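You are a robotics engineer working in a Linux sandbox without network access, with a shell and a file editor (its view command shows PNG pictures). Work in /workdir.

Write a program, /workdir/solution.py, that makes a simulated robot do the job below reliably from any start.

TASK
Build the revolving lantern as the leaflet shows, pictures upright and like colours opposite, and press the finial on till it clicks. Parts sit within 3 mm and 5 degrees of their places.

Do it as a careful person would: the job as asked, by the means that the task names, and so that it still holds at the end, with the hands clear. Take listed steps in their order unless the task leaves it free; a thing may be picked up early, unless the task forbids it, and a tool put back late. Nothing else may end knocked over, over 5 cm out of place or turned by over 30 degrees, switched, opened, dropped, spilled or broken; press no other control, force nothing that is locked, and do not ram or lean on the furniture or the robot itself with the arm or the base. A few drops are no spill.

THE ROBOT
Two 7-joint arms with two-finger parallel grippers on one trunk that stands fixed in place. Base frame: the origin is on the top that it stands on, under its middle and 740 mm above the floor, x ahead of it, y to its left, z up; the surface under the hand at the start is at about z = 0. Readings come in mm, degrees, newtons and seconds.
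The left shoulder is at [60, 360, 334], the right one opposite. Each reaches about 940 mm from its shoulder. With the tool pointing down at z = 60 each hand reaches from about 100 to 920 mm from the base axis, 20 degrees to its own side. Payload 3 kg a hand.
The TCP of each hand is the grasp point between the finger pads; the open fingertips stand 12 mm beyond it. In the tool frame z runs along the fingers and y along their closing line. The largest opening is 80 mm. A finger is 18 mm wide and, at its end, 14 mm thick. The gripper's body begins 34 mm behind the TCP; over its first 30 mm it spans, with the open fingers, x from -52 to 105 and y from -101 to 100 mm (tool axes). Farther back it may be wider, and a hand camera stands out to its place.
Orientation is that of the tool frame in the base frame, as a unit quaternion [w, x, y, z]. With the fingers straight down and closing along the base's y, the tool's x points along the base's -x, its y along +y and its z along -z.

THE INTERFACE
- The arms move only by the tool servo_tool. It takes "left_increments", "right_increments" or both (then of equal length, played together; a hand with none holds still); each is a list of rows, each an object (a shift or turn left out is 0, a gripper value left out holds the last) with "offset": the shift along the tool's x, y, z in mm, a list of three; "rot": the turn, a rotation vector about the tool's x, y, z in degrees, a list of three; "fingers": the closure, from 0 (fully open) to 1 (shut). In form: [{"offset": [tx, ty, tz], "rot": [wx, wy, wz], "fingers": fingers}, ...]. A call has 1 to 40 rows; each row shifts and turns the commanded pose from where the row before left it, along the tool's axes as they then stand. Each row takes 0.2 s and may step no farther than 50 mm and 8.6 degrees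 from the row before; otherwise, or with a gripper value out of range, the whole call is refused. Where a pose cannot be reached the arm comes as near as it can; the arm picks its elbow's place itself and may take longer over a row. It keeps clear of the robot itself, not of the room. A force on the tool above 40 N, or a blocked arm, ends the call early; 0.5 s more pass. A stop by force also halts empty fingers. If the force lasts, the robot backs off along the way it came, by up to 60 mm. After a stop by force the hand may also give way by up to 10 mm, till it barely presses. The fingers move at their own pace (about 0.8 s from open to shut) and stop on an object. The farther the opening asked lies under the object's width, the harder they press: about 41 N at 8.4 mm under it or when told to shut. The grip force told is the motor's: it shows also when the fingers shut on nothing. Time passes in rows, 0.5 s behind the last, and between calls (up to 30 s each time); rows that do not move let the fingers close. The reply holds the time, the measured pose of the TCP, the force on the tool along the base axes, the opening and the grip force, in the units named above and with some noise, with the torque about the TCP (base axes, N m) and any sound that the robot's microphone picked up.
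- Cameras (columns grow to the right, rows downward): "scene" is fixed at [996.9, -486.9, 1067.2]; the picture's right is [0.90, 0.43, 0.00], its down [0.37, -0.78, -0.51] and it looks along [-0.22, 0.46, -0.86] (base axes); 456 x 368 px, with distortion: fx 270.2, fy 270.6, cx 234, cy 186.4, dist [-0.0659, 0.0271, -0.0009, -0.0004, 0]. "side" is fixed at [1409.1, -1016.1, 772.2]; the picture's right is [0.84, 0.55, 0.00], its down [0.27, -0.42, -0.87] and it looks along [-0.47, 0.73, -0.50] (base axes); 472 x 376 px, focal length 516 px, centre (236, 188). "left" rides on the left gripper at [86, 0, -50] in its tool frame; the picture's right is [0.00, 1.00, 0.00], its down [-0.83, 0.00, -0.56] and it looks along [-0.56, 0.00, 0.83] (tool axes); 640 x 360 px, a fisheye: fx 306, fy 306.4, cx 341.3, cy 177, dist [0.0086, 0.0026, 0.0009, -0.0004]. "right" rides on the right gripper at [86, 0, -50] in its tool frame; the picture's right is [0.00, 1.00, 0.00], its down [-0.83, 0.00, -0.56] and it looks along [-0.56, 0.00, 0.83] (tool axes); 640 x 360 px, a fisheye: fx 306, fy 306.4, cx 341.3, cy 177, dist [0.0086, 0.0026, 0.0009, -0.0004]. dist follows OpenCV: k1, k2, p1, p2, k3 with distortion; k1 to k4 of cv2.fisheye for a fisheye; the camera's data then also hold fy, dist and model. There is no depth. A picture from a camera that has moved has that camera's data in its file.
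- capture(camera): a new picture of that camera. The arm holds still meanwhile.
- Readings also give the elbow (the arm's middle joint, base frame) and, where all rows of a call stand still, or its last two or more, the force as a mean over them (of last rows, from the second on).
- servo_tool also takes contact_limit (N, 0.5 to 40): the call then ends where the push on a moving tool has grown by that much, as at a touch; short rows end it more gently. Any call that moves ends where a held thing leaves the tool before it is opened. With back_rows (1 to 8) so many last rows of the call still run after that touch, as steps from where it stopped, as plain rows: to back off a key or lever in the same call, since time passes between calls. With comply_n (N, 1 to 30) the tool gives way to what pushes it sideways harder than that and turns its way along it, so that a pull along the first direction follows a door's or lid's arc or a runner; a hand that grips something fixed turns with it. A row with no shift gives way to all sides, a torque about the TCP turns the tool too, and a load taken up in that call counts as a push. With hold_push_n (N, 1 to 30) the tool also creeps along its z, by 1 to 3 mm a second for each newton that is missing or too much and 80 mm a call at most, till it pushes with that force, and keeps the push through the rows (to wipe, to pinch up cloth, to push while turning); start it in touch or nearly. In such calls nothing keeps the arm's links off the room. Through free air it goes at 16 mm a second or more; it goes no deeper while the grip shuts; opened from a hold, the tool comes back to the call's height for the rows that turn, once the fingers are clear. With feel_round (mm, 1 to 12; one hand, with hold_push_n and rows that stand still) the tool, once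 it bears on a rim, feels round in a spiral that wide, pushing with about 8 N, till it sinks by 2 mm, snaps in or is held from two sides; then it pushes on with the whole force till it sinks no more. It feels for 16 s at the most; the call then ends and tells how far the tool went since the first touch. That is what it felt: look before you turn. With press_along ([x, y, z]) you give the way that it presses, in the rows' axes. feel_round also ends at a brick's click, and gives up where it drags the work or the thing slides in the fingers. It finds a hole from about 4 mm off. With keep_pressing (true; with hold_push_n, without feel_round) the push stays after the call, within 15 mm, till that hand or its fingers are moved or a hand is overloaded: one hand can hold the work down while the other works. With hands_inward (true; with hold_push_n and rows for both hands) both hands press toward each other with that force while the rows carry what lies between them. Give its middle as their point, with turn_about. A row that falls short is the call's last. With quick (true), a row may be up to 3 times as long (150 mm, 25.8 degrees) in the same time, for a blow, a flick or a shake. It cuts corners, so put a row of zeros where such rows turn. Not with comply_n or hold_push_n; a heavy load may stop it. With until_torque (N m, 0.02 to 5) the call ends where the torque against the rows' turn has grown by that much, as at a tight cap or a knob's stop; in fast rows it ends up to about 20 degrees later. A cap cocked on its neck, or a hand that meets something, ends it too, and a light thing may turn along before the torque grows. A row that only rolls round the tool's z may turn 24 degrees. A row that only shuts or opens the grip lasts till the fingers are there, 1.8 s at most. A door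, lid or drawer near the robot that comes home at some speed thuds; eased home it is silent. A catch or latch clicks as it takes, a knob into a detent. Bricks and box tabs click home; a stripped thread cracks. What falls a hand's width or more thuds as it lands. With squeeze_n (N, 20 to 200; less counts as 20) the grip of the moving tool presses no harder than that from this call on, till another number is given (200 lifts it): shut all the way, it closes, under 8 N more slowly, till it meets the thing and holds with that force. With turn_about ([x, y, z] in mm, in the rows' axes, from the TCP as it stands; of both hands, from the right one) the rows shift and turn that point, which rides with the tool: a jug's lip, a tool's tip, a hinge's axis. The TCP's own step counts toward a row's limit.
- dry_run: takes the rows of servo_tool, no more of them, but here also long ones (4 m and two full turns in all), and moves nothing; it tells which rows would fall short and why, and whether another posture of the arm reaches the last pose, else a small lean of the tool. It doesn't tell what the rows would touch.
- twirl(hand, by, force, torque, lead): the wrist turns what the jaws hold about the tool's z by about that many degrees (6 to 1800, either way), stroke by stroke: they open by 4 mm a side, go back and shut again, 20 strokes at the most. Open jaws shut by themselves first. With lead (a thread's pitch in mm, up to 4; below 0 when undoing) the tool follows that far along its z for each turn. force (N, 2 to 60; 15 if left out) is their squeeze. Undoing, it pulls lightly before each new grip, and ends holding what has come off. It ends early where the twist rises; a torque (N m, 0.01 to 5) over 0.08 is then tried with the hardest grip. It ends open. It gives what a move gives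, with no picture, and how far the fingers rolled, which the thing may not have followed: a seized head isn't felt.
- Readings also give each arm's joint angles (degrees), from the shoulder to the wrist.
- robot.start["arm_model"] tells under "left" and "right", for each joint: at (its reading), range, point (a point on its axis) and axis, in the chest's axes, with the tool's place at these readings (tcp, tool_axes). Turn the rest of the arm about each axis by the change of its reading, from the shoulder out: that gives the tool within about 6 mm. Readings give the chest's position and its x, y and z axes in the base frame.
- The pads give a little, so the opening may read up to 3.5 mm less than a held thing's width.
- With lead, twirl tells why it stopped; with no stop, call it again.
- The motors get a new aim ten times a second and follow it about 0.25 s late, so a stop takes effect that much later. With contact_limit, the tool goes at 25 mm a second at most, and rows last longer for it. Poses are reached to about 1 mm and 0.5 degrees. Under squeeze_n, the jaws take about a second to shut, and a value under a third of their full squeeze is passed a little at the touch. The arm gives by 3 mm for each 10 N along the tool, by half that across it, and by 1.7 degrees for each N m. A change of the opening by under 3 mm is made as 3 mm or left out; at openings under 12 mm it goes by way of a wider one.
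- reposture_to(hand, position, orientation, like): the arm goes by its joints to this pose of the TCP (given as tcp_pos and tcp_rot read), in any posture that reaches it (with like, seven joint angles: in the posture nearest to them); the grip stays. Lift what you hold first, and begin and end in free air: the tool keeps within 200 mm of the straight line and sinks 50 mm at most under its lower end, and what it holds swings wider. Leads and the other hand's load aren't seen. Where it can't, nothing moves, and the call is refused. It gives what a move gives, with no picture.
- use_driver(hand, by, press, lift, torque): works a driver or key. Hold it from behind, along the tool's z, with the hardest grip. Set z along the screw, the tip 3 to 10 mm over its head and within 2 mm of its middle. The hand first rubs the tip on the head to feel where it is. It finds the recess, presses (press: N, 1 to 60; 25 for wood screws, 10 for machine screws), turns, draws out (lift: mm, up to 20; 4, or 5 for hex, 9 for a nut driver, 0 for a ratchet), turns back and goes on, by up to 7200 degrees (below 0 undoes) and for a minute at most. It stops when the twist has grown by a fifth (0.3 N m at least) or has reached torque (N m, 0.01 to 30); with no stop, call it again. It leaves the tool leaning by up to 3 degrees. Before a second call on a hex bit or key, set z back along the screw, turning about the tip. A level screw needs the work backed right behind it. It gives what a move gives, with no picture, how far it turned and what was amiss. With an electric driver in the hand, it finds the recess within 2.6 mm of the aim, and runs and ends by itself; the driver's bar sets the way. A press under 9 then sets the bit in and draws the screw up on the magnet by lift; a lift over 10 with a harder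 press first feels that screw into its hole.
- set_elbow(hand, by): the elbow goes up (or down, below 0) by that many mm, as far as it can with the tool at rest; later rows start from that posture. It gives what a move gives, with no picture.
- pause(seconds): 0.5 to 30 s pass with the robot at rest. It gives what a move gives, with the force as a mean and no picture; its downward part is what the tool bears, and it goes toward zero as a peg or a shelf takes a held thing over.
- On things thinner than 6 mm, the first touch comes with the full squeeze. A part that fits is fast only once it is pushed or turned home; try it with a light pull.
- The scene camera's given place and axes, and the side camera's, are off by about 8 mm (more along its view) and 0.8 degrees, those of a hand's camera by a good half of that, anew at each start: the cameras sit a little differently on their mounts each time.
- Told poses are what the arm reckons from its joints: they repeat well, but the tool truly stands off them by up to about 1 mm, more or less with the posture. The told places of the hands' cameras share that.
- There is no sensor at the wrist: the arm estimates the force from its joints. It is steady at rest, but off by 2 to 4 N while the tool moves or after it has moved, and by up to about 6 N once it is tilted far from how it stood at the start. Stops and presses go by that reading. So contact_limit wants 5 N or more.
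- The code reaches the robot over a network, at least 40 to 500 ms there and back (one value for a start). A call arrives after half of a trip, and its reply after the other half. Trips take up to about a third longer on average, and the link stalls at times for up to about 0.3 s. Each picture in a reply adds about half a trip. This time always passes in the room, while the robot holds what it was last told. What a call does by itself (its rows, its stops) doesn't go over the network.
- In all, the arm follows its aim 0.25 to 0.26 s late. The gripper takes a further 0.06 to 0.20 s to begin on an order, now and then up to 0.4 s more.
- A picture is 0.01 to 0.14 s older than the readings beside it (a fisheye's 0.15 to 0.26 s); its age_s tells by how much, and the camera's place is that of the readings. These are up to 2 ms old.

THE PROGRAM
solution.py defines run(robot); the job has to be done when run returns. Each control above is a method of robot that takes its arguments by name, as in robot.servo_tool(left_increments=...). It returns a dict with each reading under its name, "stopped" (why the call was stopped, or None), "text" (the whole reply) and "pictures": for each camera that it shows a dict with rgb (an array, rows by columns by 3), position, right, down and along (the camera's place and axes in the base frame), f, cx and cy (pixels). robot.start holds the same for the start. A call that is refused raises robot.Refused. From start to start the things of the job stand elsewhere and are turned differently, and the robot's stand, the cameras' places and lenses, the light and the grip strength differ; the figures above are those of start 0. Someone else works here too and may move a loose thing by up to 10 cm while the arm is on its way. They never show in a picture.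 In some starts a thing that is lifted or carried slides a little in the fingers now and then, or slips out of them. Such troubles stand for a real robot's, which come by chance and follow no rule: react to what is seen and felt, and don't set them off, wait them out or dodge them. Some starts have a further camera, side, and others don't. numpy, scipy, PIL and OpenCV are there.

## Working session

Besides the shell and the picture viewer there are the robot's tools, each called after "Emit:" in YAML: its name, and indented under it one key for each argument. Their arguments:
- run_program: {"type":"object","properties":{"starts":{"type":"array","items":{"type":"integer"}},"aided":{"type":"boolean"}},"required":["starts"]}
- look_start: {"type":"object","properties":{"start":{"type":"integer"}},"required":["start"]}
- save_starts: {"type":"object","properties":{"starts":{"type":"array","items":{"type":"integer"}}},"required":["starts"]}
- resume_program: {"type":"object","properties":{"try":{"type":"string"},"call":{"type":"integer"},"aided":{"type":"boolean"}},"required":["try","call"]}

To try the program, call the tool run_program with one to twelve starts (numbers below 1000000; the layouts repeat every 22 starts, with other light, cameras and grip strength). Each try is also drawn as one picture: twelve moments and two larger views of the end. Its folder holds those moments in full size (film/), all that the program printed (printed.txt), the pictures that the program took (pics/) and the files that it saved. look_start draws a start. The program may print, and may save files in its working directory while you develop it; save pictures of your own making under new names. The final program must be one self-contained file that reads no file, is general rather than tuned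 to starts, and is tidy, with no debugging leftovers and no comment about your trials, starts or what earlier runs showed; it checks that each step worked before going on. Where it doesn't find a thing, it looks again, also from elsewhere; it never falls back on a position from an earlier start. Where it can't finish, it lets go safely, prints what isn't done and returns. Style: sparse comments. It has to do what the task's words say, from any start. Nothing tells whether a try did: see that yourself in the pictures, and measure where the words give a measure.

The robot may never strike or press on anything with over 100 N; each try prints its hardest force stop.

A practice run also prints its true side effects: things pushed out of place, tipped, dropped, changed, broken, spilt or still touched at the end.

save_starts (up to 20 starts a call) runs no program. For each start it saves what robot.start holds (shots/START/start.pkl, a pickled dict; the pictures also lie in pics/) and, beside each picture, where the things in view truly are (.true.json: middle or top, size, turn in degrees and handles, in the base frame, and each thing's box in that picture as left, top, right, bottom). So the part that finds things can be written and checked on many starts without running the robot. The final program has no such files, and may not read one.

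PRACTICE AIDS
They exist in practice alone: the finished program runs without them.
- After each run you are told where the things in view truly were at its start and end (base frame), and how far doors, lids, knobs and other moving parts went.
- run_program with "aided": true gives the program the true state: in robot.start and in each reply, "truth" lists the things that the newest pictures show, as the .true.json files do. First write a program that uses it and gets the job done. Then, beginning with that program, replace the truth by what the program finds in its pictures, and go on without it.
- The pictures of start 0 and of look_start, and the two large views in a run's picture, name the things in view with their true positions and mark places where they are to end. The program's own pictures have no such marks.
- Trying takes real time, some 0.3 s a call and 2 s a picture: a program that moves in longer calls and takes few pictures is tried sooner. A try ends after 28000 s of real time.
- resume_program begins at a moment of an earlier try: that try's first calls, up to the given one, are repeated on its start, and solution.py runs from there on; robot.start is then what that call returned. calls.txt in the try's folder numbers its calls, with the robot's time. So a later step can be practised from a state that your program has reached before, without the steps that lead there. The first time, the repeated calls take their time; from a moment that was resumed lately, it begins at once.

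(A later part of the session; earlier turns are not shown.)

```bash
cd /workdir; cat src/d_view.py src/e_find.py src/f_fit.py
```

```text
# ---------------------------------------------------------------- pictures

def ramp(x, start, end):
    return np.clip((x - start) / (end - start), 0, 1)


def likeness(paint, rgb):
    """How well colours, given relative to the table's grey, match a paint (0 to 1)."""
    r, g, b = np.moveaxis(np.maximum(rgb, .05), -1, 0)
    warm, blue, bright = np.log(r / g), np.log(b / g), np.maximum(r, g)
    if paint in ('red', 'lacquer'):
        return ramp(warm, .4, .75) * ramp(blue, -.35, -.2) * ramp(bright, .3, .45)
    if paint == 'maroon':
        return ramp(warm, .14, .32) * ramp(blue, -.25, -.14)
    if paint == 'slit':
        return ramp(warm, .36, .18)
    if paint == 'green':
        return ramp(warm, -.15, -.35)
    if paint in ('wood', 'gold', 'fan'):
        return ramp(blue, -.1, -.22) * ramp(warm, 0, .08) * ramp(warm, .8, .55)
    if paint == 'cream':
        return ramp(bright, 1.15, 1.4) * ramp(blue, -.02, -.06) * ramp(warm, .2, .1)
    if paint == 'ivory':
        return ramp(blue, -.04, -.09) * ramp(warm, .18, .11) * ramp(bright, .5, .7)
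    if paint == 'colour':
        return ramp(np.hypot(warm, blue), .2, .3)
    if paint == 'white':
        return ramp(np.minimum(g, b), .85, 1.3)
    if paint == 'dark':
        return ramp(bright, .95, .65)
    if paint == 'black':
        return ramp(bright, .6, .35)
    if paint == 'print':
        return np.maximum(ramp(warm, .25, .4), ramp(blue, -.5, -.65))
    return ramp(np.hypot(warm, blue), .2, .1) * ramp(bright, .5, .7)


def finger_boxes(gap):
    return [s for y in (-1, 1) for s in (box(9.5, 8, -8, 13, 0, y * (gap / 2 + 7.5)),
                                         box(11, 14, -36, -8, 0, y * (gap / 2 + 15)))]


class View:
    """A picture from a hand's fisheye camera."""

    def __init__(self, picture, hand, tool, gap):
        self.hand, self.tool, self.rgb = hand, tool, picture['rgb']
        self.told = np.eye(4)
        self.told[:3, :3] = Rotation.from_matrix(
            np.array([picture['right'], picture['down'], picture['along']], float).T).as_matrix()
        self.told[:3, 3] = picture['position']
        self.pose, self.slack = self.told, 0.
        self.focal = np.array([picture['f'], picture.get('fy', picture['f'])])
        self.centre = np.array([picture['cx'], picture['cy']])
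        self.lens = np.r_[picture['dist'][3::-1], 1]
        self.size = np.array(self.rgb.shape[1::-1])
        self.fingers = placed(tool, finger_boxes(gap))
        self.image, self.maps = None, {}

    @property
    def eye(self):
        return self.pose[:3, 3]

    def project(self, points):
        X = (points - self.eye) @ self.pose[:3, :3]
        r = np.hypot(X[..., 0], X[..., 1]) + 1e-9
        angle = np.minimum(np.arctan2(r, X[..., 2]), 1.5)
        return X[..., :2] * (angle * np.polyval(self.lens, angle**2) / r)[..., None] * self.focal + self.centre

    def local_rays(self, pixels):
        x = (pixels - self.centre) / self.focal
        angle = radius = np.linalg.norm(x, axis=-1) + 1e-9
        for _ in range(4):
            angle = radius / np.polyval(self.lens, angle**2)
        return np.concatenate([x * (np.sin(angle) / radius)[..., None], np.cos(angle)[..., None]], -1)

    def rays(self, pixels):
        return self.local_rays(pixels) @ self.pose[:3, :3].T

    def shows(self, pixels, margin=3):
        inside = ((pixels > margin) & (pixels < self.size - 1 - margin)).all(-1)
        return inside & (np.linalg.norm((pixels - self.centre) / self.focal, axis=-1) < 1.04)

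    def sees(self, points, solids=(), slack=3.):
        distance = np.linalg.norm(points - self.eye, axis=1)
        first = cast(self.fingers + list(solids), self.eye, unit(points - self.eye)).min(0)
        return self.shows(self.project(points)) & (first > distance - slack)

    def read(self, image, pixels):
        pixels = pixels.astype(np.float32)
        return cv2.remap(image, pixels[..., 0], pixels[..., 1], cv2.INTER_LINEAR, borderMode=cv2.BORDER_REPLICATE)

    def colours(self, points):
        return self.read(self.image, self.project(points)[None])[0]

    def balance(self, grey):
        """Scales the colours by the table's grey, or by the one given if too little of the table shows."""
        table = grid(np.arange(660, 930, 10), np.arange(-550, 450, 10), [0])
        pixels = self.project(table)
        seen = self.read(self.rgb, pixels[None])[0][self.sees(table)].astype(float)
        seen = seen[np.ptp(seen, axis=1) < .2 * seen.max(1)]
        if len(seen) > 150:
            grey = np.median(seen, 0)
        self.image = cv2.GaussianBlur((self.rgb / grey).astype(np.float32), (0, 0), .6)
        return grey

    def map(self, paint):
        if paint not in self.maps:
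            self.maps[paint] = likeness(paint, self.image).astype(np.float32)
        return self.maps[paint]


def grid(*axes):
    return np.array(list(itertools.product(*axes)), float)


# ---------------------------------------------------------------- finding parts

def spots(paint, weight, z, points):
    return [(paint, z, x, y, weight / len(points)) for x, y in points]


def circle(r, n=12, x=0.):
    a = np.arange(n) * 2 * np.pi / n
    return np.c_[x + r * np.cos(a), r * np.sin(a)]


def outline(hx, hy, n=5):
    t = np.linspace(-.85, .85, n)
    return np.vstack([grid(t * hx, (-hy, hy)), grid((-hx, hx), t * hy)])


# Turns to try, and the colours expected (weight over 0) or not (under 0) around a part on the table.
PROBES = {
    'base': (range(0, 90, 5), spots('red', .5, 18, outline(63, 63)) + spots('red', .5, 18, outline(30, 30, 3))
             + spots('red', -.7, 18, outline(82, 82))),
    'frame': (range(0, 90, 5), spots('red', .5, 24, outline(62, 62)) + spots('red', .5, 24, outline(43, 43))
              + spots('red', -.6, 24, outline(82, 82)) + spots('red', -.6, 24, outline(15, 15, 2))),
    'roof': (range(0, 90, 5), spots('green', .7, 12, outline(57, 57)) + spots('red', .3, 54, circle(7, 6))
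             + spots('green', -.7, 12, outline(71, 71))),
    'light': ([0], spots('cream', 1, 18, np.vstack([circle(9), circle(16)])) + spots('cream', -1, 18, circle(27))),
    'drum': ([0], spots('fan', .7, 54, circle(24, 17)) + spots('red', .5, 72, circle(3, 4))
             + spots('fan', -.5, 54, circle(41, 17))),
    'finial': (range(0, 360, 15), spots('wood', .5, 10, circle(7, 8)) + spots('wood', .5, 6, circle(3.5, 6, 13))
               + spots('wood', -.8, 10, circle(28, 16, 4)) + spots('wood', -.4, 10, circle(15, 8)[2:7])
               + spots('red', -1, 10, circle(16, 8, 4)) + spots('green', -1, 10, circle(16, 8, 4))),
    'post stand': (range(0, 360, 3), spots('wood', .7, 18, outline(94, 24, 7))
                   + spots('wood', .3, 120, grid(POST_SLOTS, [0])) + spots('wood', -.7, 18, outline(110, 40, 7))),
    'panel stand': (range(0, 180, 4), spots('print', .4, 110, grid((-40, -20, 0, 20, 40), PANEL_SLOTS))
                    + spots('print', .6, 54, grid((-40, -20, 0, 20, 40), PANEL_SLOTS))
                    + spots('print', -.7, 110, outline(60, 68)) + spots('red', -.5, 18, outline(30, 36))),
    'leaflet': (np.arange(-21, 21.1, 1.5), [p for inset, weight in ((6, .5), (-6, -.5)) for p in
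                spots('white', weight, 2, grid([96 - inset], np.linspace(-200, 200, 21)))
                + spots('white', weight, 2, grid(range(-10, 91, 10), (inset - 210, 210 - inset)))]),
}


TINTS = {'light': 'cream', 'spindle': 'wood', 'drum': 'fan', 'post': 'wood', 'panel': 'print', 'frame': 'red',
         'roof': 'green', 'finial': 'wood'}


def middle_of(kind):
    return UP * max(s.pose[2, 3] + s.half[2] for s in SHAPES[kind]) / 2


class Maps:
    """Several views laid over each other on level planes."""
    CELL, MARGIN = 2, 130

    def __init__(self, views, solids, x_range=(440, 960), y_range=(-720, 1000)):
        self.views, self.solids, self.layers, self.planes = views, solids, {}, {}
        self.xs, self.ys = (np.arange(*r, self.CELL, dtype=np.float32) for r in (x_range, y_range))
        self.depths, self.proofs = [], []
        for v in views:
            pixels = np.stack(np.meshgrid(*(np.arange(0, n + 4, 4.) for n in v.size)), -1)
            rays = v.rays(pixels)
            depth = cast(v.fingers + solids, v.eye, rays.reshape(-1, 3)).min(0).reshape(pixels.shape[:2])
            self.depths.append(np.where(v.shows(pixels), np.minimum(depth, 650), 0).astype(np.float32))
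            ahead = v.eye[0] - v.eye[2] * rays[..., 0] / np.minimum(rays[..., 2], -.01)
            proof = np.where(np.isfinite(depth), .35, (ahead > 480) & (ahead < 930))
            self.proofs.append(cv2.erode(proof.astype(np.float32), None))

    def plane(self, z):
        """For each view, where it shows the cells at a height, and how much it counts there."""
        points = np.stack(np.meshgrid(self.xs, self.ys, [z]), -1)[:, :, 0]
        for v, depth in zip(self.views, self.depths):
            pixels, distance = v.project(points).astype(np.float32), np.linalg.norm(points - v.eye, axis=-1)
            weight = (v.read(depth, pixels / 4) > distance - 5) * np.minimum(300 / distance, 1)
            yield pixels, weight.astype(np.float32)

    def layer(self, paint, z):
        if z not in self.planes:
            self.planes[z] = list(self.plane(z))
        if (paint, z) not in self.layers:
            total = sum(v.read(v.map(paint), p) * w for v, (p, w) in zip(self.views, self.planes[z]))
            mean = total / (sum(w for _, w in self.planes[z]) + .1)
            self.layers[paint, z] = np.pad(cv2.GaussianBlur(mean, (0, 0), .8), self.MARGIN)
        return self.layers[paint, z]

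    def clutter(self):
        """Low blocks wherever something coloured shows beside the known things."""
        layer = self.layer('colour', 10)[self.MARGIN:-self.MARGIN, self.MARGIN:-self.MARGIN]
        rows, columns = np.nonzero(cv2.erode(layer, np.ones((3, 3))) > .6)
        points = np.c_[self.xs[columns], self.ys[rows], np.full((len(rows), 2), [10, 0])]
        cells = np.unique(np.rint(points[clearances(self.solids, points) > 9, :2] / 16), axis=0) * 16
        return [box(10, 10, 0, 10, x, y) for x, y in cells]

    def find(self, kind, count=1, apart=40):
        """The best places for a part, as (score, pose on the table)."""
        yaws, probes = PROBES[kind]
        best = np.full((len(self.ys), len(self.xs)), -9, np.float32)
        turn = np.zeros_like(best)
        for yaw in yaws:
            score, R = np.zeros_like(best), pose(yaw=yaw)[:2, :2]
            for paint, z, x, y, weight in probes:
                i, j = np.rint(R @ [x, y] / self.CELL).astype(int) + self.MARGIN
                score = cv2.scaleAdd(self.layer(paint, z)[j:j + len(self.ys), i:i + len(self.xs)], weight, score)
            turn[score > best] = yaw
            best = np.maximum(best, score)
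        found = []
        for _ in range(count):
            j, i = np.unravel_index(best.argmax(), best.shape)
            found.append((float(best[j, i]), pose(self.xs[i], self.ys[j], 0, turn[j, i])))
            best[np.hypot(self.xs - self.xs[i], self.ys[:, None] - self.ys[j]) < apart] = -9
        return found

    def unexplained(self, paint, z):
        """How surely the cells at a height hold a paint; it proves most where the bare table should show."""
        total = weights = 0
        for v, proof, (pixels, weight) in zip(self.views, self.proofs, self.plane(z)):
            like = v.read(v.map(paint), pixels)
            weight = weight * (1 - like * (1 - v.read(proof, pixels / 4)))
            total, weights = total + like * weight, weights + weight
        return (total / (weights + .6 + z / 200))**2

    def find_fallen(self, kind, count=8):
        """The best poses for a part at any slant, as (score, pose): random ones are bred to fill its paint."""
        space = np.stack([self.unexplained(TINTS[kind], z) for z in range(0, 180, self.CELL)], -1).swapaxes(0, 1)
        corner, random = np.array([self.xs[0], self.ys[0], 0]) - self.CELL, np.random.default_rng(0)
        space, middle = np.pad(space, 1), middle_of(kind)
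        cells = np.argwhere(space > .02)
        space[tuple(cells.T)] *= clearances(self.solids, np.c_[corner + self.CELL * cells, np.ones(len(cells))], 2) > 0
        points = middle + random.uniform(-85, 85, (200000, 3))
        gaps = clearances([s for s in SHAPES[kind] if s.paint], np.c_[points, np.zeros(len(points))])
        probes = np.vstack([points[np.argsort(gaps)[:max(40, (gaps < 0).sum())]][random.permutation(40)],
                            points[(gaps > 7) & (gaps < 10)][:40]]) - middle
        weights = np.repeat([1, -.8], 40) / 40

        def scores(R, t):
            cells = np.rint((probes @ R.as_matrix().transpose(0, 2, 1) + t[:, None] - corner) / self.CELL).astype(int)
            return space[tuple(np.clip(cells, 0, np.array(space.shape) - 1).T)].T @ weights

        odds = space.ravel().astype(float)**2 + 1e-9
        t = corner + self.CELL * np.c_[np.unravel_index(random.choice(odds.size, 40000, p=odds / odds.sum()), space.shape)]
        R = Rotation.from_quat(random.normal(size=(len(t), 4)))
        best = np.argsort(-scores(R, t))[:200]
        R, t = R[best], t[best]
        for spread in np.geomspace(8, .7, 16):
            each, jitter = np.repeat(np.arange(len(t)), 30), random.normal(0, spread, (len(t) * 30, 6))
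            jitter[::30] = 0
            R, t = Rotation.from_rotvec(1.3 * jitter[:, 3:], degrees=True) * R[each], t[each] + jitter[:, :3]
            values = scores(R, t).reshape(-1, 30)
            best = 30 * np.arange(len(values)) + values.argmax(1)
            R, t = R[best], t[best]
        found = []
        for k in np.argsort(-values.max(1)):
            T = twist(np.r_[t[k], R[k].as_rotvec(degrees=True)]) @ moved(np.eye(4), -middle)
            found.append((values[k].max(), T))
        return found[:count]


# ---------------------------------------------------------------- fitting outlines

GLOSSY = ('lacquer', 'maroon', 'slit')


def edges(solid, eye, step):
    """Points and directions along the lines that can form a solid's outline from the eye."""
    half, e, lines = solid.half, apply(inv(solid.pose), eye), []

    def line(middle, axis):
        n = int(np.sqrt(24 * half[axis] / step))
        t = (np.arange(n)[:, None] + .5) / max(n, 1) * 2 - 1
        lines.append((middle + t * half * np.eye(3)[axis], np.tile(np.eye(3)[axis], (n, 1))))

    def ring(middle, u, v, r):
        n = int(np.clip(12 * np.sqrt(r / step), 12, 90))
        c, s = circle(1, n).T[:, :, None]
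        lines.append((middle + r * (c * u + s * v), c * v - s * u))

    if solid.paint == 'line':
        line(np.zeros(3), half.argmax())
    elif solid.form == 'box':
        for axis, a, b in itertools.product(range(3), (-1, 1), (-1, 1)):
            corner = np.insert([a, b], axis, 0) * half
            if (corner * (e - corner) > 0).sum() in (1, 1 + (solid.paint in GLOSSY)):
                line(corner, axis)
    elif solid.form == 'rod':
        for z in (-half[2], half[2]):
            ring(z * UP, *np.eye(3)[:2], half[0])
        spread = np.arccos(min(1, half[0] / np.hypot(*e[:2])))
        for a in np.arctan2(e[1], e[0]) + np.array([-spread, spread]):
            line(half * [np.cos(a), np.sin(a), 0], 2)
    else:
        u, k = unit(np.cross(e, [.3, .5, .8])), half[0]**2 / (e @ e)
        ring(k * e, u, np.cross(unit(e), u), half[0] * np.sqrt(1 - k))
    points, directions = (np.vstack(x) for x in zip(*lines or [(np.zeros((0, 3)),) * 2]))
    return apply(solid.pose, points), directions @ solid.pose[:3, :3].T


def paints_hit(solids, eye, rays):
    """Distances to the solids, and the paint that each ray meets; glossy ones do not show at a grazing angle."""
    hits = cast(solids, eye, rays)
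    first = np.where(np.isfinite(hits.min(0)), hits.argmin(0), -1)
    seen = np.array([s.paint or '' for s in solids] + [''])[first]
    for i in set(first[np.isin(seen, GLOSSY)]):
        s, at = solids[i], np.flatnonzero(first == i)
        face = (np.abs(apply(inv(s.pose), eye + rays[at] * hits[i, at, None])) - s.half).argmax(1)
        seen[at[(np.abs(dot(rays[at], s.pose[:3, :3].T[face])) < .36) & (s.form == 'box')]] = ''
    return hits, seen


def visible_outline(view, own, others):
    """Where a part's paints should end in a view: points, pixels, outward normals and paints."""
    step = max(1., np.linalg.norm(own[0].pose[:3, 3] - view.eye) / 100)
    unclear = (None, 'vague') if step < 1.3 else (None, 'vague', 'slit')
    pieces = [edges(s, view.eye, step) + (s.paint,) for s in own if s.paint not in unclear]
    points, directions = (np.vstack([p[i] for p in pieces]) for i in (0, 1))
    paints = np.concatenate([[p[2]] * len(p[0]) for p in pieces])
    pixels = view.project(points)
    normals = unit(view.project(points + .1 * directions) - pixels) @ [[0, 1], [-1, 0]]
    keep = view.shows(pixels, 6)
    points, pixels, normals, paints = points[keep], pixels[keep], normals[keep], paints[keep]
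    distance, sides = np.linalg.norm(points - view.eye, axis=1), []
    for side in (-1, 1):
        rays = view.rays(pixels + side * 1.2 * normals)
        hits, seen = paints_hit(own + view.fingers + others, view.eye, rays)
        sides.append((seen, hits.min(0) - distance, hits[len(own):].min(0) - distance))
    seen, depths, other_depths = np.array([s[0] for s in sides]), *np.array([s[1:] for s in sides]).swapaxes(0, 1)
    in_a, in_b = seen == paints
    inner, outer = np.where(in_a, depths, depths[::-1])
    keep = (in_a != in_b) & (np.abs(inner) < 12) & (outer > -6) & (seen != 'vague').all(0)
    keep |= (paints == 'line') & (np.abs(depths) < 3).all(0) & (np.abs(np.minimum(depths, 9).sum(0)) < 1)
    keep &= other_depths.min(0) > -4
    return points[keep], pixels[keep], (normals * np.where(in_a, 1, -1)[:, None])[keep], paints[keep]


def trace(view, pixels, normals, paints, reach):
    """How far outward from the pixels each paint ends, or a dark line runs, in the picture, and how surely."""
    steps = np.arange(-reach - 2, reach + 2.1, .5)
    lines = pixels[:, None] + steps[:, None] * normals[:, None]
    sideways = normals[:, None] @ [[0, 1], [-1, 0]]
    colours = np.mean([view.read(view.image, lines + k * sideways) for k in (-1, 0, 1)], 0)
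    steep = np.linalg.norm(colours[:, 2:] - colours[:, :-2], axis=2)[:, 2:-2]
    green = colours[paints == 'line', :, 1]
    steep[paints == 'line'] = np.maximum(np.minimum(green[:, :-6], green[:, 6:]) - green[:, 3:-3], 0)
    before, peak, after = steep[:, :-2], steep[:, 1:-1], steep[:, 2:]
    gate = np.ones_like(peak)
    for paint in set(paints) - {'line'}:
        like = likeness(paint, colours[paints == paint])
        gate[paints == paint] = like[:, :-8] * (1 - (0 if paint == 'paper' else .9) * like[:, 8:])
    sure = gate * ramp(peak, .01, .08) * ((peak >= before) & (peak > after))
    best = (sure * np.sqrt(peak) * np.exp(-.7 * (steps[4:-4] / reach)**2)).argmax(1)
    at = np.arange(len(pixels)), best
    between = (before[at] - after[at]) / np.minimum(before[at] - 2 * peak[at] + after[at], -1e-6) / 4
    return steps[4:-4][best] + np.clip(between, -.25, .25), sure[at]


def leverage(T, points, gradients):
    """Change of the residuals with a small twist of the frame T."""
    g = gradients @ T[:3, :3]
    return np.hstack([g, np.radians(np.cross(apply(inv(T), points), g))])


def outline_terms(view, own, others, reach):
    points, pixels, normals, paints = visible_outline(view, own, others)
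    if not len(points):
        return points, points, *np.zeros((3, 0))
    gradients = np.stack([dot(view.project(points + .1 * e) - pixels, normals) * 10 for e in np.eye(3)], 1)
    # From close by, the shapes are less exact than the pixels.
    grain = np.maximum(1, .4 * np.linalg.norm(gradients, axis=1))
    offsets, sure = trace(view, pixels, normals, paints, round(reach * np.median(grain)))
    return points, gradients / grain[:, None], offsets / grain, sure, paints != 'line'


def robust_solve(J, offsets, sure, prior, stiffness, reach):
    """The step that explains the offsets best; outliers count less and less."""
    x = np.zeros(J.shape[1])
    for scale in np.geomspace(reach, max(.5, reach / 5), 8):
        w = sure / (1 + ((offsets - J @ x) / scale)**2)**2
        x = np.linalg.solve(J.T * w @ J + np.diag(stiffness), J.T * w @ offsets - stiffness * prior)
    return x


def fit(views, shape, T, spread, others, pivot=None, reaches=(8, 4, 2)):
    """The pose of a part that matches its outline in the views, and the share of it that is found there.

    spread tells how far the part may be off T, as shifts and turns in the frame pivot."""
    pivot = T if pivot is None else pivot
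    # Beside the pose, each view has a shift of its own, and a width by which the paints spill over their edges.
    stiffness = np.maximum(np.r_[spread, np.ravel([[v.slack] * 3 + [.4] for v in views])], 1e-3)**-2
    total = np.zeros(len(stiffness))
    for reach in reaches:
        frame, own = pivot @ twist(total[:6]), total[6:].reshape(-1, 4)
        terms = [outline_terms(v, placed(moved(frame @ inv(pivot) @ T, shift), shape), others, reach)
                 for v, shift in zip(views, own[:, :3])]
        points, gradients, offsets, sure, spills = (np.concatenate(x) for x in zip(*terms))
        if len(points) < 6:
            return T, 0.
        counts = [len(t[0]) for t in terms]
        weights = np.minimum(1, 80 / np.repeat(counts, counts))
        J = np.c_[leverage(frame, points, gradients), block_diag(*[np.c_[t[1], t[4]] for t in terms])]
        offsets = offsets - spills * np.repeat(own[:, 3], counts)
        step = robust_solve(J, offsets, sure * weights, total, stiffness, reach)
        total += step
    share = weights @ (np.minimum(1, 2 * sure) * (np.abs(offsets - J @ step) < 1)) / max(weights.sum(), 20)
    return pivot @ twist(total[:6]) @ inv(pivot) @ T, float(share)
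```

```bash
cd /workdir; cat src/f_mounts.py src/g_scene.py src/h_plan.py src/i_body.py
```

```text
# ---------------------------------------------------------------- the cameras' mounts

# Points and directions of the lines where the dark pads meet the white fingers, with the hand wide open.
PAD_EDGES = np.array([[(9, -49, 3.5), (9, 49, 3.5), (0, -49, -4.8), (0, 49, -4.8)], [UP, UP, (1, 0, 0), (1, 0, 0)]])


def ray_miss(p1, r1, p2, r2):
    """How far two rays pass each other (about in pixels), and how far along each they do."""
    n = np.cross(r1, r2)
    square, apart = dot(n, n) + 1e-12, p2 - p1
    d1, d2 = dot(np.cross(apart, r2), n) / square, dot(np.cross(apart, r1), n) / square
    return 300 * dot(apart, n) / np.sqrt(square) / np.hypot(d1, d2), d1, d2


def shared_features(views):
    """For each feature that two views show: their indices, and its ray in each camera's frame."""
    sift, features = cv2.SIFT_create(contrastThreshold=.015, enable_precise_upscale=True), []
    for v in views:
        points, marks = sift.detectAndCompute(cv2.cvtColor(v.rgb, cv2.COLOR_RGB2GRAY), None)
        small = np.array([p.size < 8 for p in points])
        features.append((v.local_rays(np.array([p.pt for p in points])[small]),
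                         np.sqrt(marks / marks.sum(1, keepdims=True))[small]))
    told, pairs = np.array([v.told for v in views]), []
    for i, j in itertools.combinations(range(len(views)), 2):
        (a, marks_a), (b, marks_b) = features[i], features[j]
        unlike = np.sqrt(np.maximum(0, 2 - 2 * marks_a @ marks_b.T))
        m, n = np.nonzero(unlike < .6)
        miss, d1, d2 = ray_miss(told[i, :3, 3], a[m] @ told[i, :3, :3].T, told[j, :3, 3], b[n] @ told[j, :3, :3].T)
        off = (np.abs(miss) > 8) | (np.minimum(d1, d2) < 120)
        unlike[m[off], n[off]] = 2
        best, (first, second) = unlike.argmin(1), np.partition(unlike, 1, 1)[:, :2].T
        sure = (first < .45) & (first < .75 * second) & (unlike.argmin(0)[best] == np.arange(len(a)))
        pairs += [(i, j, *a[k], *b[best[k]]) for k in np.flatnonzero(sure)]
    pairs = np.array(pairs)
    return (*pairs[:, :2].T.astype(int), pairs[:, 2:5], pairs[:, 5:8])


def pad_rays(views):
    """Rays to the pads' edges, in the frame of one hand's camera."""
    view, (middles, directions) = views[0], PAD_EDGES
    points = middles[:, None] + np.linspace(-5, 5, 7)[:, None] * directions[:, None]
    brightness = np.log(np.median([v.image.mean(2) for v in views], 0) + .05)

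    def pixels(p):
        return view.project(apply(view.tool, p))

    shifts = grid(*[np.arange(-10, 10.1, .7)] * 3)[:, None]
    inside, outside = (view.read(brightness, pixels(points.reshape(-1, 3) * [1, k, 1] + shifts)) for k in (.985, 1.015))
    points = points + shifts[np.minimum(outside - inside, .7).sum(1).argmax()]
    normals = unit(pixels(points + .1 * directions[:, None]) - pixels(points)) @ [[0, 1], [-1, 0]]
    normals *= np.sign(dot(normals, pixels(points * [1, 1.01, 1]) - pixels(points)))[..., None]
    offsets = [np.median([trace(v, p, n, np.full(7, 'dark'), 3)[0] for v in views]) for p, n in zip(pixels(points), normals)]
    return view.local_rays(pixels(points[:, 3]) + normals[:, 3] * np.c_[offsets])


def calibrate(views):
    """How each camera really sits on its hand, from the features that the views share and from its own fingers."""
    i, j, rays_i, rays_j = shared_features(views)
    told, hands = np.array([v.told for v in views]), [HANDS.index(v.hand) for v in views]
    own = [[v for v in views if v.hand == hand] for hand in HANDS]
    pads = [pad_rays(vs) for vs in own]
    spread = np.array([[5, 5, 5, .5, .5, .5]] * 2 + [[.4, .4, .4, .04, .04, .04]] * len(views))

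    def misses(x):
        d = x.reshape(-1, 6) * spread
        cameras = [inv(vs[0].tool) @ vs[0].told @ twist(mount) for vs, mount in zip(own, d)]
        at_pads = [ray_miss(T[:3, 3], rays @ T[:3, :3].T, *PAD_EDGES)[0] for T, rays in zip(cameras, pads)]
        d = d[hands] + d[2:]
        eyes = told[:, :3, 3] + (told[:, :3, :3] @ d[:, :3, None])[..., 0]
        R = told[:, :3, :3] @ Rotation.from_rotvec(d[:, 3:], degrees=True).as_matrix()
        a, b = np.einsum('nab,nb->na', R[i], rays_i), np.einsum('nab,nb->na', R[j], rays_j)
        return np.r_[np.ravel(at_pads), ray_miss(eyes[i], a, eyes[j], b)[0]]

    x, weights = np.zeros(spread.size), np.r_[np.full(8, 100.), np.full(len(i), 6.)]
    for reach in (20, 5, 2.5):
        now = misses(x)
        J = np.array([misses(x + .01 * e) - now for e in np.eye(len(x))]).T / .01
        x += robust_solve(J, -now, weights, x, np.ones(len(x)), reach)
    return {hand: twist(d) for hand, d in zip(HANDS, x.reshape(-1, 6) * spread)}


# ---------------------------------------------------------------- the scene

FINIAL_REST = pose(z=10.5, pitch=109) @ pose(z=-9.5)
ON_TABLE = np.array([6, 6, 0, 0, 0, 6.])
# How far a part that rests somewhere may be off its assumed pose (shifts, then turns).
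PLAY = {'frame': [6, 6, 3, 5, 5, 6], 'light': [6, 6, 0, 0, 0, 0], 'drum': [6, 6, 0, 0, 0, 0],
        'finial': [6, 6, 0, 0, 0, 20], 'post': [.3, .3, 0, 1, 1, 1], 'spindle': [.3, .3, 0, 1, 1, 0],
        'panel': [1.5, .8, 0, 2, 0, .7], 'leaflet': [10, 20, 0, 0, 0, 2]}
# Where a measurement from close by starts: what holds parts may have turned, and panels lean in their slots.
STARTS = {'panel': [pose(y=y, roll=lean) for y, lean in grid((0, -4, 4), (0, -2.5, 2.5, -5, 5))],
          **dict.fromkeys(('panel stand', 'post stand', 'base'),
                          [pose(y=y, yaw=turn) for y, turn in ((0, 0), (0, -6), (0, 6), (-4, 0), (4, 0))])}
LOOSE = ('base', 'frame', 'roof', 'post stand', 'panel stand', 'drum', 'light', 'finial')
SEATS = {'post stand': {'spindle': pose(-80, 0, 6), **{f'post#{i}': pose(x, 0, 7) for i, x in enumerate(POST_SLOTS)}},
         'panel stand': {f'panel#{i}': pose(0, y, 8) for i, y in enumerate(PANEL_SLOTS)}}
TABLE = box(1500, 1500, -50, 0)
FOUND = .25


class Scene:
    """The poses of all known things by name, and what each stands in or is built on."""

    def __init__(self):
        self.poses, self.carriers = {}, {}

    def copy(self):
        scene = Scene()
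        scene.poses, scene.carriers = dict(self.poses), dict(self.carriers)
        return scene

    def riders(self, name):
        return [rider for rider, carrier in self.carriers.items() if carrier == name]

    def solids(self, but=()):
        return [s for name, T in self.poses.items() if name not in but for s in solids_of(name, T)]

    def move(self, name, T):
        if name not in self.poses:
            for rider, seat in SEATS.get(name, {}).items():
                self.poses[rider], self.carriers[rider] = seat, name
        change = T @ inv(self.poses.get(name, np.eye(4)))
        self.poses.update({rider: change @ self.poses[rider] for rider in self.riders(name)})
        self.poses[name] = T

    def straighten(self):
        """Parts lean loosely in their stands; for planning they count as upright."""
        for stand, seats in SEATS.items():
            self.poses.update({name: self.poses[stand] @ seats[name] for name in self.riders(stand)})

    def measure(self, name, views, start=None, reaches=(8, 4, 2)):
        kind, T = kind_of(name), self.poses[name] if start is None else start
        pivot = T @ inv(FINIAL_REST) if kind == 'finial' else T
        views = [v for v in views if np.linalg.norm(v.project(T[:3, 3]) - v.centre) < 400]
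        if not views:
            return T, 0.
        return fit(views, LOOKS[kind], T, PLAY.get(kind, ON_TABLE), self.solids([name]), pivot, reaches)

    def pinpoint(self, name, views, start):
        offsets = STARTS.get(kind_of(name), [np.eye(4)])
        return max((self.measure(name, views, start @ offset) for offset in offsets), key=lambda f: f[1])

    def find_leaflets(self, views):
        found = [self.measure('leaflet', views, T @ pose(yaw=facing), (12, 6, 3))
                 for _, T in Maps(views, [], (440, 720)).find('leaflet', 8) for facing in (0, 180)]
        kept = []
        for T, share in sorted(found, key=lambda f: -f[1]):
            if share > .42 and all(abs(T[1, 3] - other[1, 3]) > 420 for other in kept):
                kept.append(T)
        self.poses.update({f'leaflet#{i}': T for i, T in enumerate(kept)})
        return len(kept)

    def find(self, kind, views, maps):
        """Puts a loose part where it fits best, apart from the other things; tells how well it does."""
        best, others = (0., None), self.solids([kind] + self.riders(kind))
        for score, T in maps.find(kind, 6 if kind == 'finial' else 2):
            if score < .4 or clearances(others, np.r_[T[:2, 3], 9, 9][None])[0] < -3:
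                continue
            starts = {'frame': [T @ pose(z=12), T], 'finial': [T @ FINIAL_REST, T @ pose(8, yaw=180) @ FINIAL_REST]}
            for start in starts.get(kind, [T]):
                trial = self.copy()
                trial.move(kind, start)
                found, share = trial.measure(kind, views)
                best = max(best, (share * score, found), key=lambda b: b[0])
        if best[0] > FOUND:
            self.move(kind, best[1])
        return best[0]

    def yellowness(self, panel, views):
        points, solids = apply(self.poses[panel], grid(range(-36, 37, 6), (-2, 2), range(30, 101, 5))), self.solids()
        rgb = np.vstack([v.colours(points)[v.sees(points, solids, 1)] for v in views])
        return np.median(np.log((rgb[:, 1] + .02) / (rgb[:, 2] + .02)))


# ---------------------------------------------------------------- planning

SWIVELS = np.arange(-60, 61, 15.)
FINGER_BALLS = 12


def cover(solids, radius=8.):
    """Balls that fill the given solids."""
    balls = []
    for s in solids:
        r = min(radius, max(s.half.min(), 4))
        inner = np.maximum(s.half - r, 0)
        points = grid(*(np.linspace(-h, h, int(np.ceil(h / 9)) + 1) for h in inner))
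        if s.form != 'box':
            points[:, :2] *= np.minimum(1, inner[0] / (np.hypot(*points[:, :2].T) + 1e-9))[:, None]
        balls.append(np.c_[apply(s.pose, points), np.full(len(points), r)])
    return np.vstack(balls)


def rate(arm, poses, ways, gap, solids, now):
    """How well the arm goes straight from each tool pose along each of the ways, and the joints at the first way's end.

    The score is 0 where the arm falls short or touches a solid."""
    scores, starts = np.zeros(len(poses)), np.zeros((len(poses), 7))
    ways = np.array([np.broadcast_to(way, (len(poses), 3)) for way in ways])
    steps = (np.linalg.norm(ways, axis=2).max(1) // 25).astype(int) + 1
    level_jaws = np.abs(poses[:, 2, 1]) < .2
    index, room = np.flatnonzero(level_jaws & arm.may_reach(poses)), np.full(len(poses), 30.)
    for way, t in [(ways[0], 0)] + [(way, (i + 1) / n) for way, n in zip(ways, steps) for i in range(n)]:
        gaps = clearances(solids, placed_balls(moved(poses[index], t * way[index]), arm.hand_balls(gap)), 15)
        body = np.where(gaps[:, :FINGER_BALLS].min(1) > .5, gaps[:, FINGER_BALLS:].min(1), 0)
        room[index] = np.minimum(room[index], 2 * body)
        index = index[room[index] > 0]
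    if not len(index):
        return scores, starts
    index, swivel = np.repeat(index, len(SWIVELS)), np.tile(SWIVELS, len(index))
    room, joints = room[index], arm.solve(poses[index], swivel)[None]
    for leg in range(len(ways) + 1):
        if leg:
            goals = moved(poses[index], ways[leg - 1, index])
            joints = np.concatenate([joints, arm.follow(joints[0], goals, steps[leg - 1])[None]])
        keep = ~np.isnan(joints[leg, :, 0])
        if keep.any():
            room[keep] = np.minimum(room[keep], clearances(solids, arm.balls(joints[leg, keep]), 30).min(1))
        keep &= room > 0
        if not keep.any():
            return scores, starts
        index, swivel, room, joints = index[keep], swivel[keep], room[keep], joints[:, keep]
    bend = -np.degrees(joints[:, :, 3].max(0))
    ease = np.exp(-np.abs(swivel) / 250 - np.abs(joints[1] - now).max(1) / 25) * (.4 + .6 * ramp(bend, 35, 60))
    score = (1 - np.exp(-(room / 8)**1.6)) * ease
    order = np.argsort(score)
    scores[index[order]], starts[index[order]] = score[order], joints[1, order]
    return scores, starts


def waypoints(arm, start, goal, count=900):
    """Joint poses above and around the way from start to goal, the nearer ones first."""
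    random, spread = np.random.default_rng(0), np.linspace(0, 1, count)[:, None]
    vias = start + random.choice([0, .25, .5, .75, 1], (count, 1), p=[.27, .14, .18, .14, .27]) * (goal - start)
    vias = np.clip(vias + random.normal(0, [.3, .3, .3, .4, .7, .7, .7], (count, 7)) * spread, arm.low, arm.high)
    aside = random.normal([-.3, 0, 0], [.4, .4, 0], (count, 3)) * random.choice([0, 1, 1], (count, 1))
    rise = random.uniform(20, np.minimum(60 + 900 * spread, 300))
    vias = arm.follow(vias, moved(arm.frames(vias)[:, 7], rise * (UP + aside)), 4)
    return vias[~np.isnan(vias[:, 0])]


def route(arm, start, goal, tool_balls, solids, margin):
    """Joint poses that lead from start to goal in straight legs, clear of the solids; None if none do."""
    ends = np.array([start, goal])
    end_tcp = arm.frames(ends)[:, 7, :3, 3]
    end_room = clearances(solids, arm.balls(ends, tool_balls), 40).min(1)

    def free(q):
        # The margin is less near the two ends, where things may be close.
        away = np.linalg.norm(arm.frames(q)[:, 7, None, :3, 3] - end_tcp, axis=2)
        near = np.minimum(away / 8 + np.maximum(end_room, 0), away / 2 + end_room) - 2
        return clearances(solids, arm.balls(q, tool_balls), margin + 1).min(1) > np.minimum(margin, near.min(1))

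    def clear(a, b):
        q = np.linspace(a, b, int(np.abs(a - b).max() / .03) + 6)
        return free(q[2::5]).all() and free(q).all()

    def shortened(way):
        if len(way) < 3:
            return way
        k = next(k for k in range(len(way) - 1, 0, -1) if k == 1 or clear(way[0], way[k]))
        return way[:1] + shortened(way[k:])

    if clear(start, goal):
        return [start, goal]
    # Two trees of ways grow from the ends till they share a pose.
    vias, trees = waypoints(arm, start, goal), ([[start]], [[goal]])
    for via in vias[free(vias)][:250]:
        for tree in trees:
            nearest = sorted(tree[1:], key=lambda way: np.linalg.norm(way[-1] - via) + len(way) / 4)[:2]
            for way in tree[:1] + nearest:
                if clear(way[-1], via):
                    tree.append(way + [via])
                    break
        if all(tree[-1][-1] is via for tree in trees):
            return shortened(trees[0][-1] + trees[1][-1][-2::-1])
    return None


# ---------------------------------------------------------------- moving and looking

Load = namedtuple('Load', 'name in_hand start carrier origin')
CAMERA = pose(86, 0, -50, pitch=-34)
# Tool poses (point, heading, tilt, spin) from which the right hand looks the table over; the left mirrors them.
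SURVEY = (((700, -200, 390), 0, 0, -100), ((600, -330, 400), 0, -15, 180), ((720, -480, 380), 0, 0, 90),
          ((720, -160, 380), 10, 5, 100), ((790, -110, 340), 15, 25, 15), ((790, -430, 340), 0, 25, 0))
PARKING = ((520, -470, 440), 0, 0, 90)


class Body:
    """The robot with what it knows of its surroundings."""

    def __init__(self, robot):
        self.robot, self.state = robot, robot.start
        self.arms = {hand: Arm(hand, self.state['chest position']) for hand in HANDS}
        self.scene, self.clutter = Scene(), []
        self.loads, self.aims, self.clicked = dict.fromkeys(HANDS), {}, False
        self.mounts = {hand: np.eye(4) for hand in HANDS}
        self.greys = {hand: np.full(3, 128.) for hand in HANDS}

    def call(self, control, **arguments):
        try:
            self.state = getattr(self.robot, control)(**arguments)
        except self.robot.Refused as refusal:
            raise Refusal(f'a move was refused: {refusal}')
        self.clicked |= any(sound in str(self.state.get('heard')) for sound in ('snap', 'click'))
        return self.state['stopped']

    def tool(self, hand):
        T = moved(np.eye(4), self.state[hand + '_tcp_pos'])
        T[:3, :3] = Rotation.from_quat(np.roll(self.state[hand + '_tcp_rot'], -1)).as_matrix()
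        return T

    def joints(self, hand):
        return self.arms[hand].from_readings(self.state[hand + '_joint angles'])

    def gap(self, hand):
        return self.state[hand + '_finger_gap']

    def force(self, hand):
        return np.array(self.state[hand + '_ft_force'], float)

    def held(self, hand):
        return self.tool(hand) @ self.loads[hand].in_hand

    def obstacles(self, but=(), scene=None):
        return (scene or self.scene).solids(but) + self.clutter + [TABLE, box(200, 900, 0, 130, 245)]

    def bulk(self, hand, q, margin=0.):
        """Solids that cover an arm and its hand."""
        balls = self.arms[hand].balls(q, [(0, -55, -50, 75), (0, 55, -50, 75), (50, 0, -60, 75)]).reshape(-1, 4)
        return [ball(r + margin, 0)._replace(pose=pose(x, y, z)) for x, y, z, r in balls]

    def glide(self, hand, T, speed=150., gap=None, **options):
        """Moves the tool straight to T or, with a contact limit, till it touches."""
        change = inv(self.tool(hand)) @ T
        shift, turn = change[:3, 3], rotvec(change[:3, :3])
        n = int(max(np.linalg.norm(shift) / (.2 * speed), np.linalg.norm(turn) / 6)) + 1
        rows = [{'offset': (shift @ twist(np.r_[0, 0, 0, turn * i / n])[:3, :3] / n).tolist(),
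                 'rot': (turn / n).tolist()} for i in range(n)]
        if gap is not None:
            rows[0]['fingers'] = 1 - gap / 80
        for i in range(0, n, 40):
            stopped = self.call('servo_tool', **{hand + '_increments': rows[i:i + 40]}, **options)
            if stopped and 'contact_limit' not in options:
                raise Failed(f'the {hand} arm was stopped: {stopped}')
            if stopped:
                return stopped

    def nudge(self, hand, shift, speed=150., **options):
        return self.glide(hand, moved(self.tool(hand), shift), speed, **options)

    def fingers(self, hand, gap, **options):
        self.call('servo_tool', **{hand + '_increments': [{'fingers': 1 - gap / 80}]}, **options)

    def travel(self, hand, goal):
        """Takes the arm to the joint pose by a clear way."""
        arm, load = self.arms[hand], self.loads[hand]
        balls = arm.hand_balls(self.gap(hand))
        if load:
            # It may slide down in the fingers.
            shapes = [solids_of(load.name, moved(load.in_hand, -sag * self.tool(hand)[2, :3])) for sag in (0, 14)]
            balls = np.vstack([balls, *map(cover, shapes)])
        solids, self.aims[hand] = self.obstacles() + self.bulk(OTHER[hand], self.joints(OTHER[hand])), goal
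        for margin in (25, 12, 4):
            legs = route(arm, self.joints(hand), goal, balls, solids, margin)
            if legs:
                break
        else:
            raise NoWay(f'the {hand} arm finds no clear way')
        log('ROUTE', hand, margin, len(legs) - 1)  #DEV
        # Given a long leg at once, the robot would choose a way of its own.
        for a, b in zip(legs, legs[1:]):
            for q in np.linspace(a, b, int(np.abs(b - a).max()) + 2)[1:]:
                self.swing(hand, q)

    def swing(self, hand, q, halvings=3):
        """Goes straight to a joint pose; a way that is refused as a whole is taken in halves."""
        T = self.arms[hand].frames(q)[0, 7]
        try:
            stopped = self.call('reposture_to', hand=hand, position=T[:3, 3].tolist(), like=self.arms[hand].to_readings(q),
                                orientation=np.roll(Rotation.from_matrix(T[:3, :3]).as_quat(), 1).tolist())
        except Refusal:
            log('NOTE refused', halvings)  #DEV
            if not halvings:
                raise
            self.swing(hand, (self.joints(hand) + q) / 2, halvings - 1)
            return self.swing(hand, q, halvings - 1)
        if stopped:
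            raise Failed(f'the {hand} arm was stopped on its way: {stopped}')

    def posture(self, hand, point, heading, tilt, spin):
        s = self.arms[hand].side
        T = tool_pose(np.multiply(point, [1, s, 1]), heading * s, tilt, spin * s)
        return self.arms[hand].solve(T[None], np.zeros(1))[0]

    def park(self, hand):
        q = self.posture(hand, *PARKING)
        if np.abs(q - self.joints(hand)).max() > .1:
            try:
                self.travel(hand, q)
            except NoWay:
                self.travel(OTHER[hand], self.posture(OTHER[hand], *PARKING))
                self.travel(hand, q)

    def approach(self, hand, goal):
        """Travels once the other arm is out of the way."""
        self.park(OTHER[hand])
        self.travel(hand, goal)

    def look(self, hand, past_load=True, settle=True):
        if settle:
            self.call('pause', seconds=.5)
        view = View(self.robot.capture(camera=hand)['pictures'][hand], hand, self.tool(hand), self.gap(hand))
        view.pose = view.told @ self.mounts[hand]
        self.greys[hand] = view.balance(self.greys[hand])
        if past_load and self.loads[hand]:
            view.fingers += solids_of(self.loads[hand].name, self.held(hand))
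        return view

    def survey(self):
        views = []
        for hand in HANDS:
            for viewpoint in SURVEY:
                self.approach(hand, self.posture(hand, *viewpoint))
                views.append(self.look(hand))
        return views

    def get_bearings(self):
        """Rises clear of the table, looks it over, sets the cameras' mounts right and finds all parts."""
        for hand in HANDS:
            self.nudge(hand, UP * max(0, 420 - self.tool(hand)[2, 3]), 220, gap=80)
        self.scene.poses['unknown'] = pose()
        self.park('right')
        views = self.survey()
        del self.scene.poses['unknown']
        self.mounts = calibrate(views)
        for v in views:
            v.pose = v.told @ self.mounts[v.hand]
        self.scene.find_leaflets(views)
        for kind in LOOSE:
            if kind in ('base', 'finial'):
                maps = Maps(views, self.scene.solids(), y_range=(-680, 640))
            if self.scene.find(kind, views, maps) <= FOUND:
                raise Failed(f'the {kind} is nowhere to be seen')
        self.clutter = Maps(views, self.scene.solids(), (500, 920), (-560, 560)).clutter()
        return views
```

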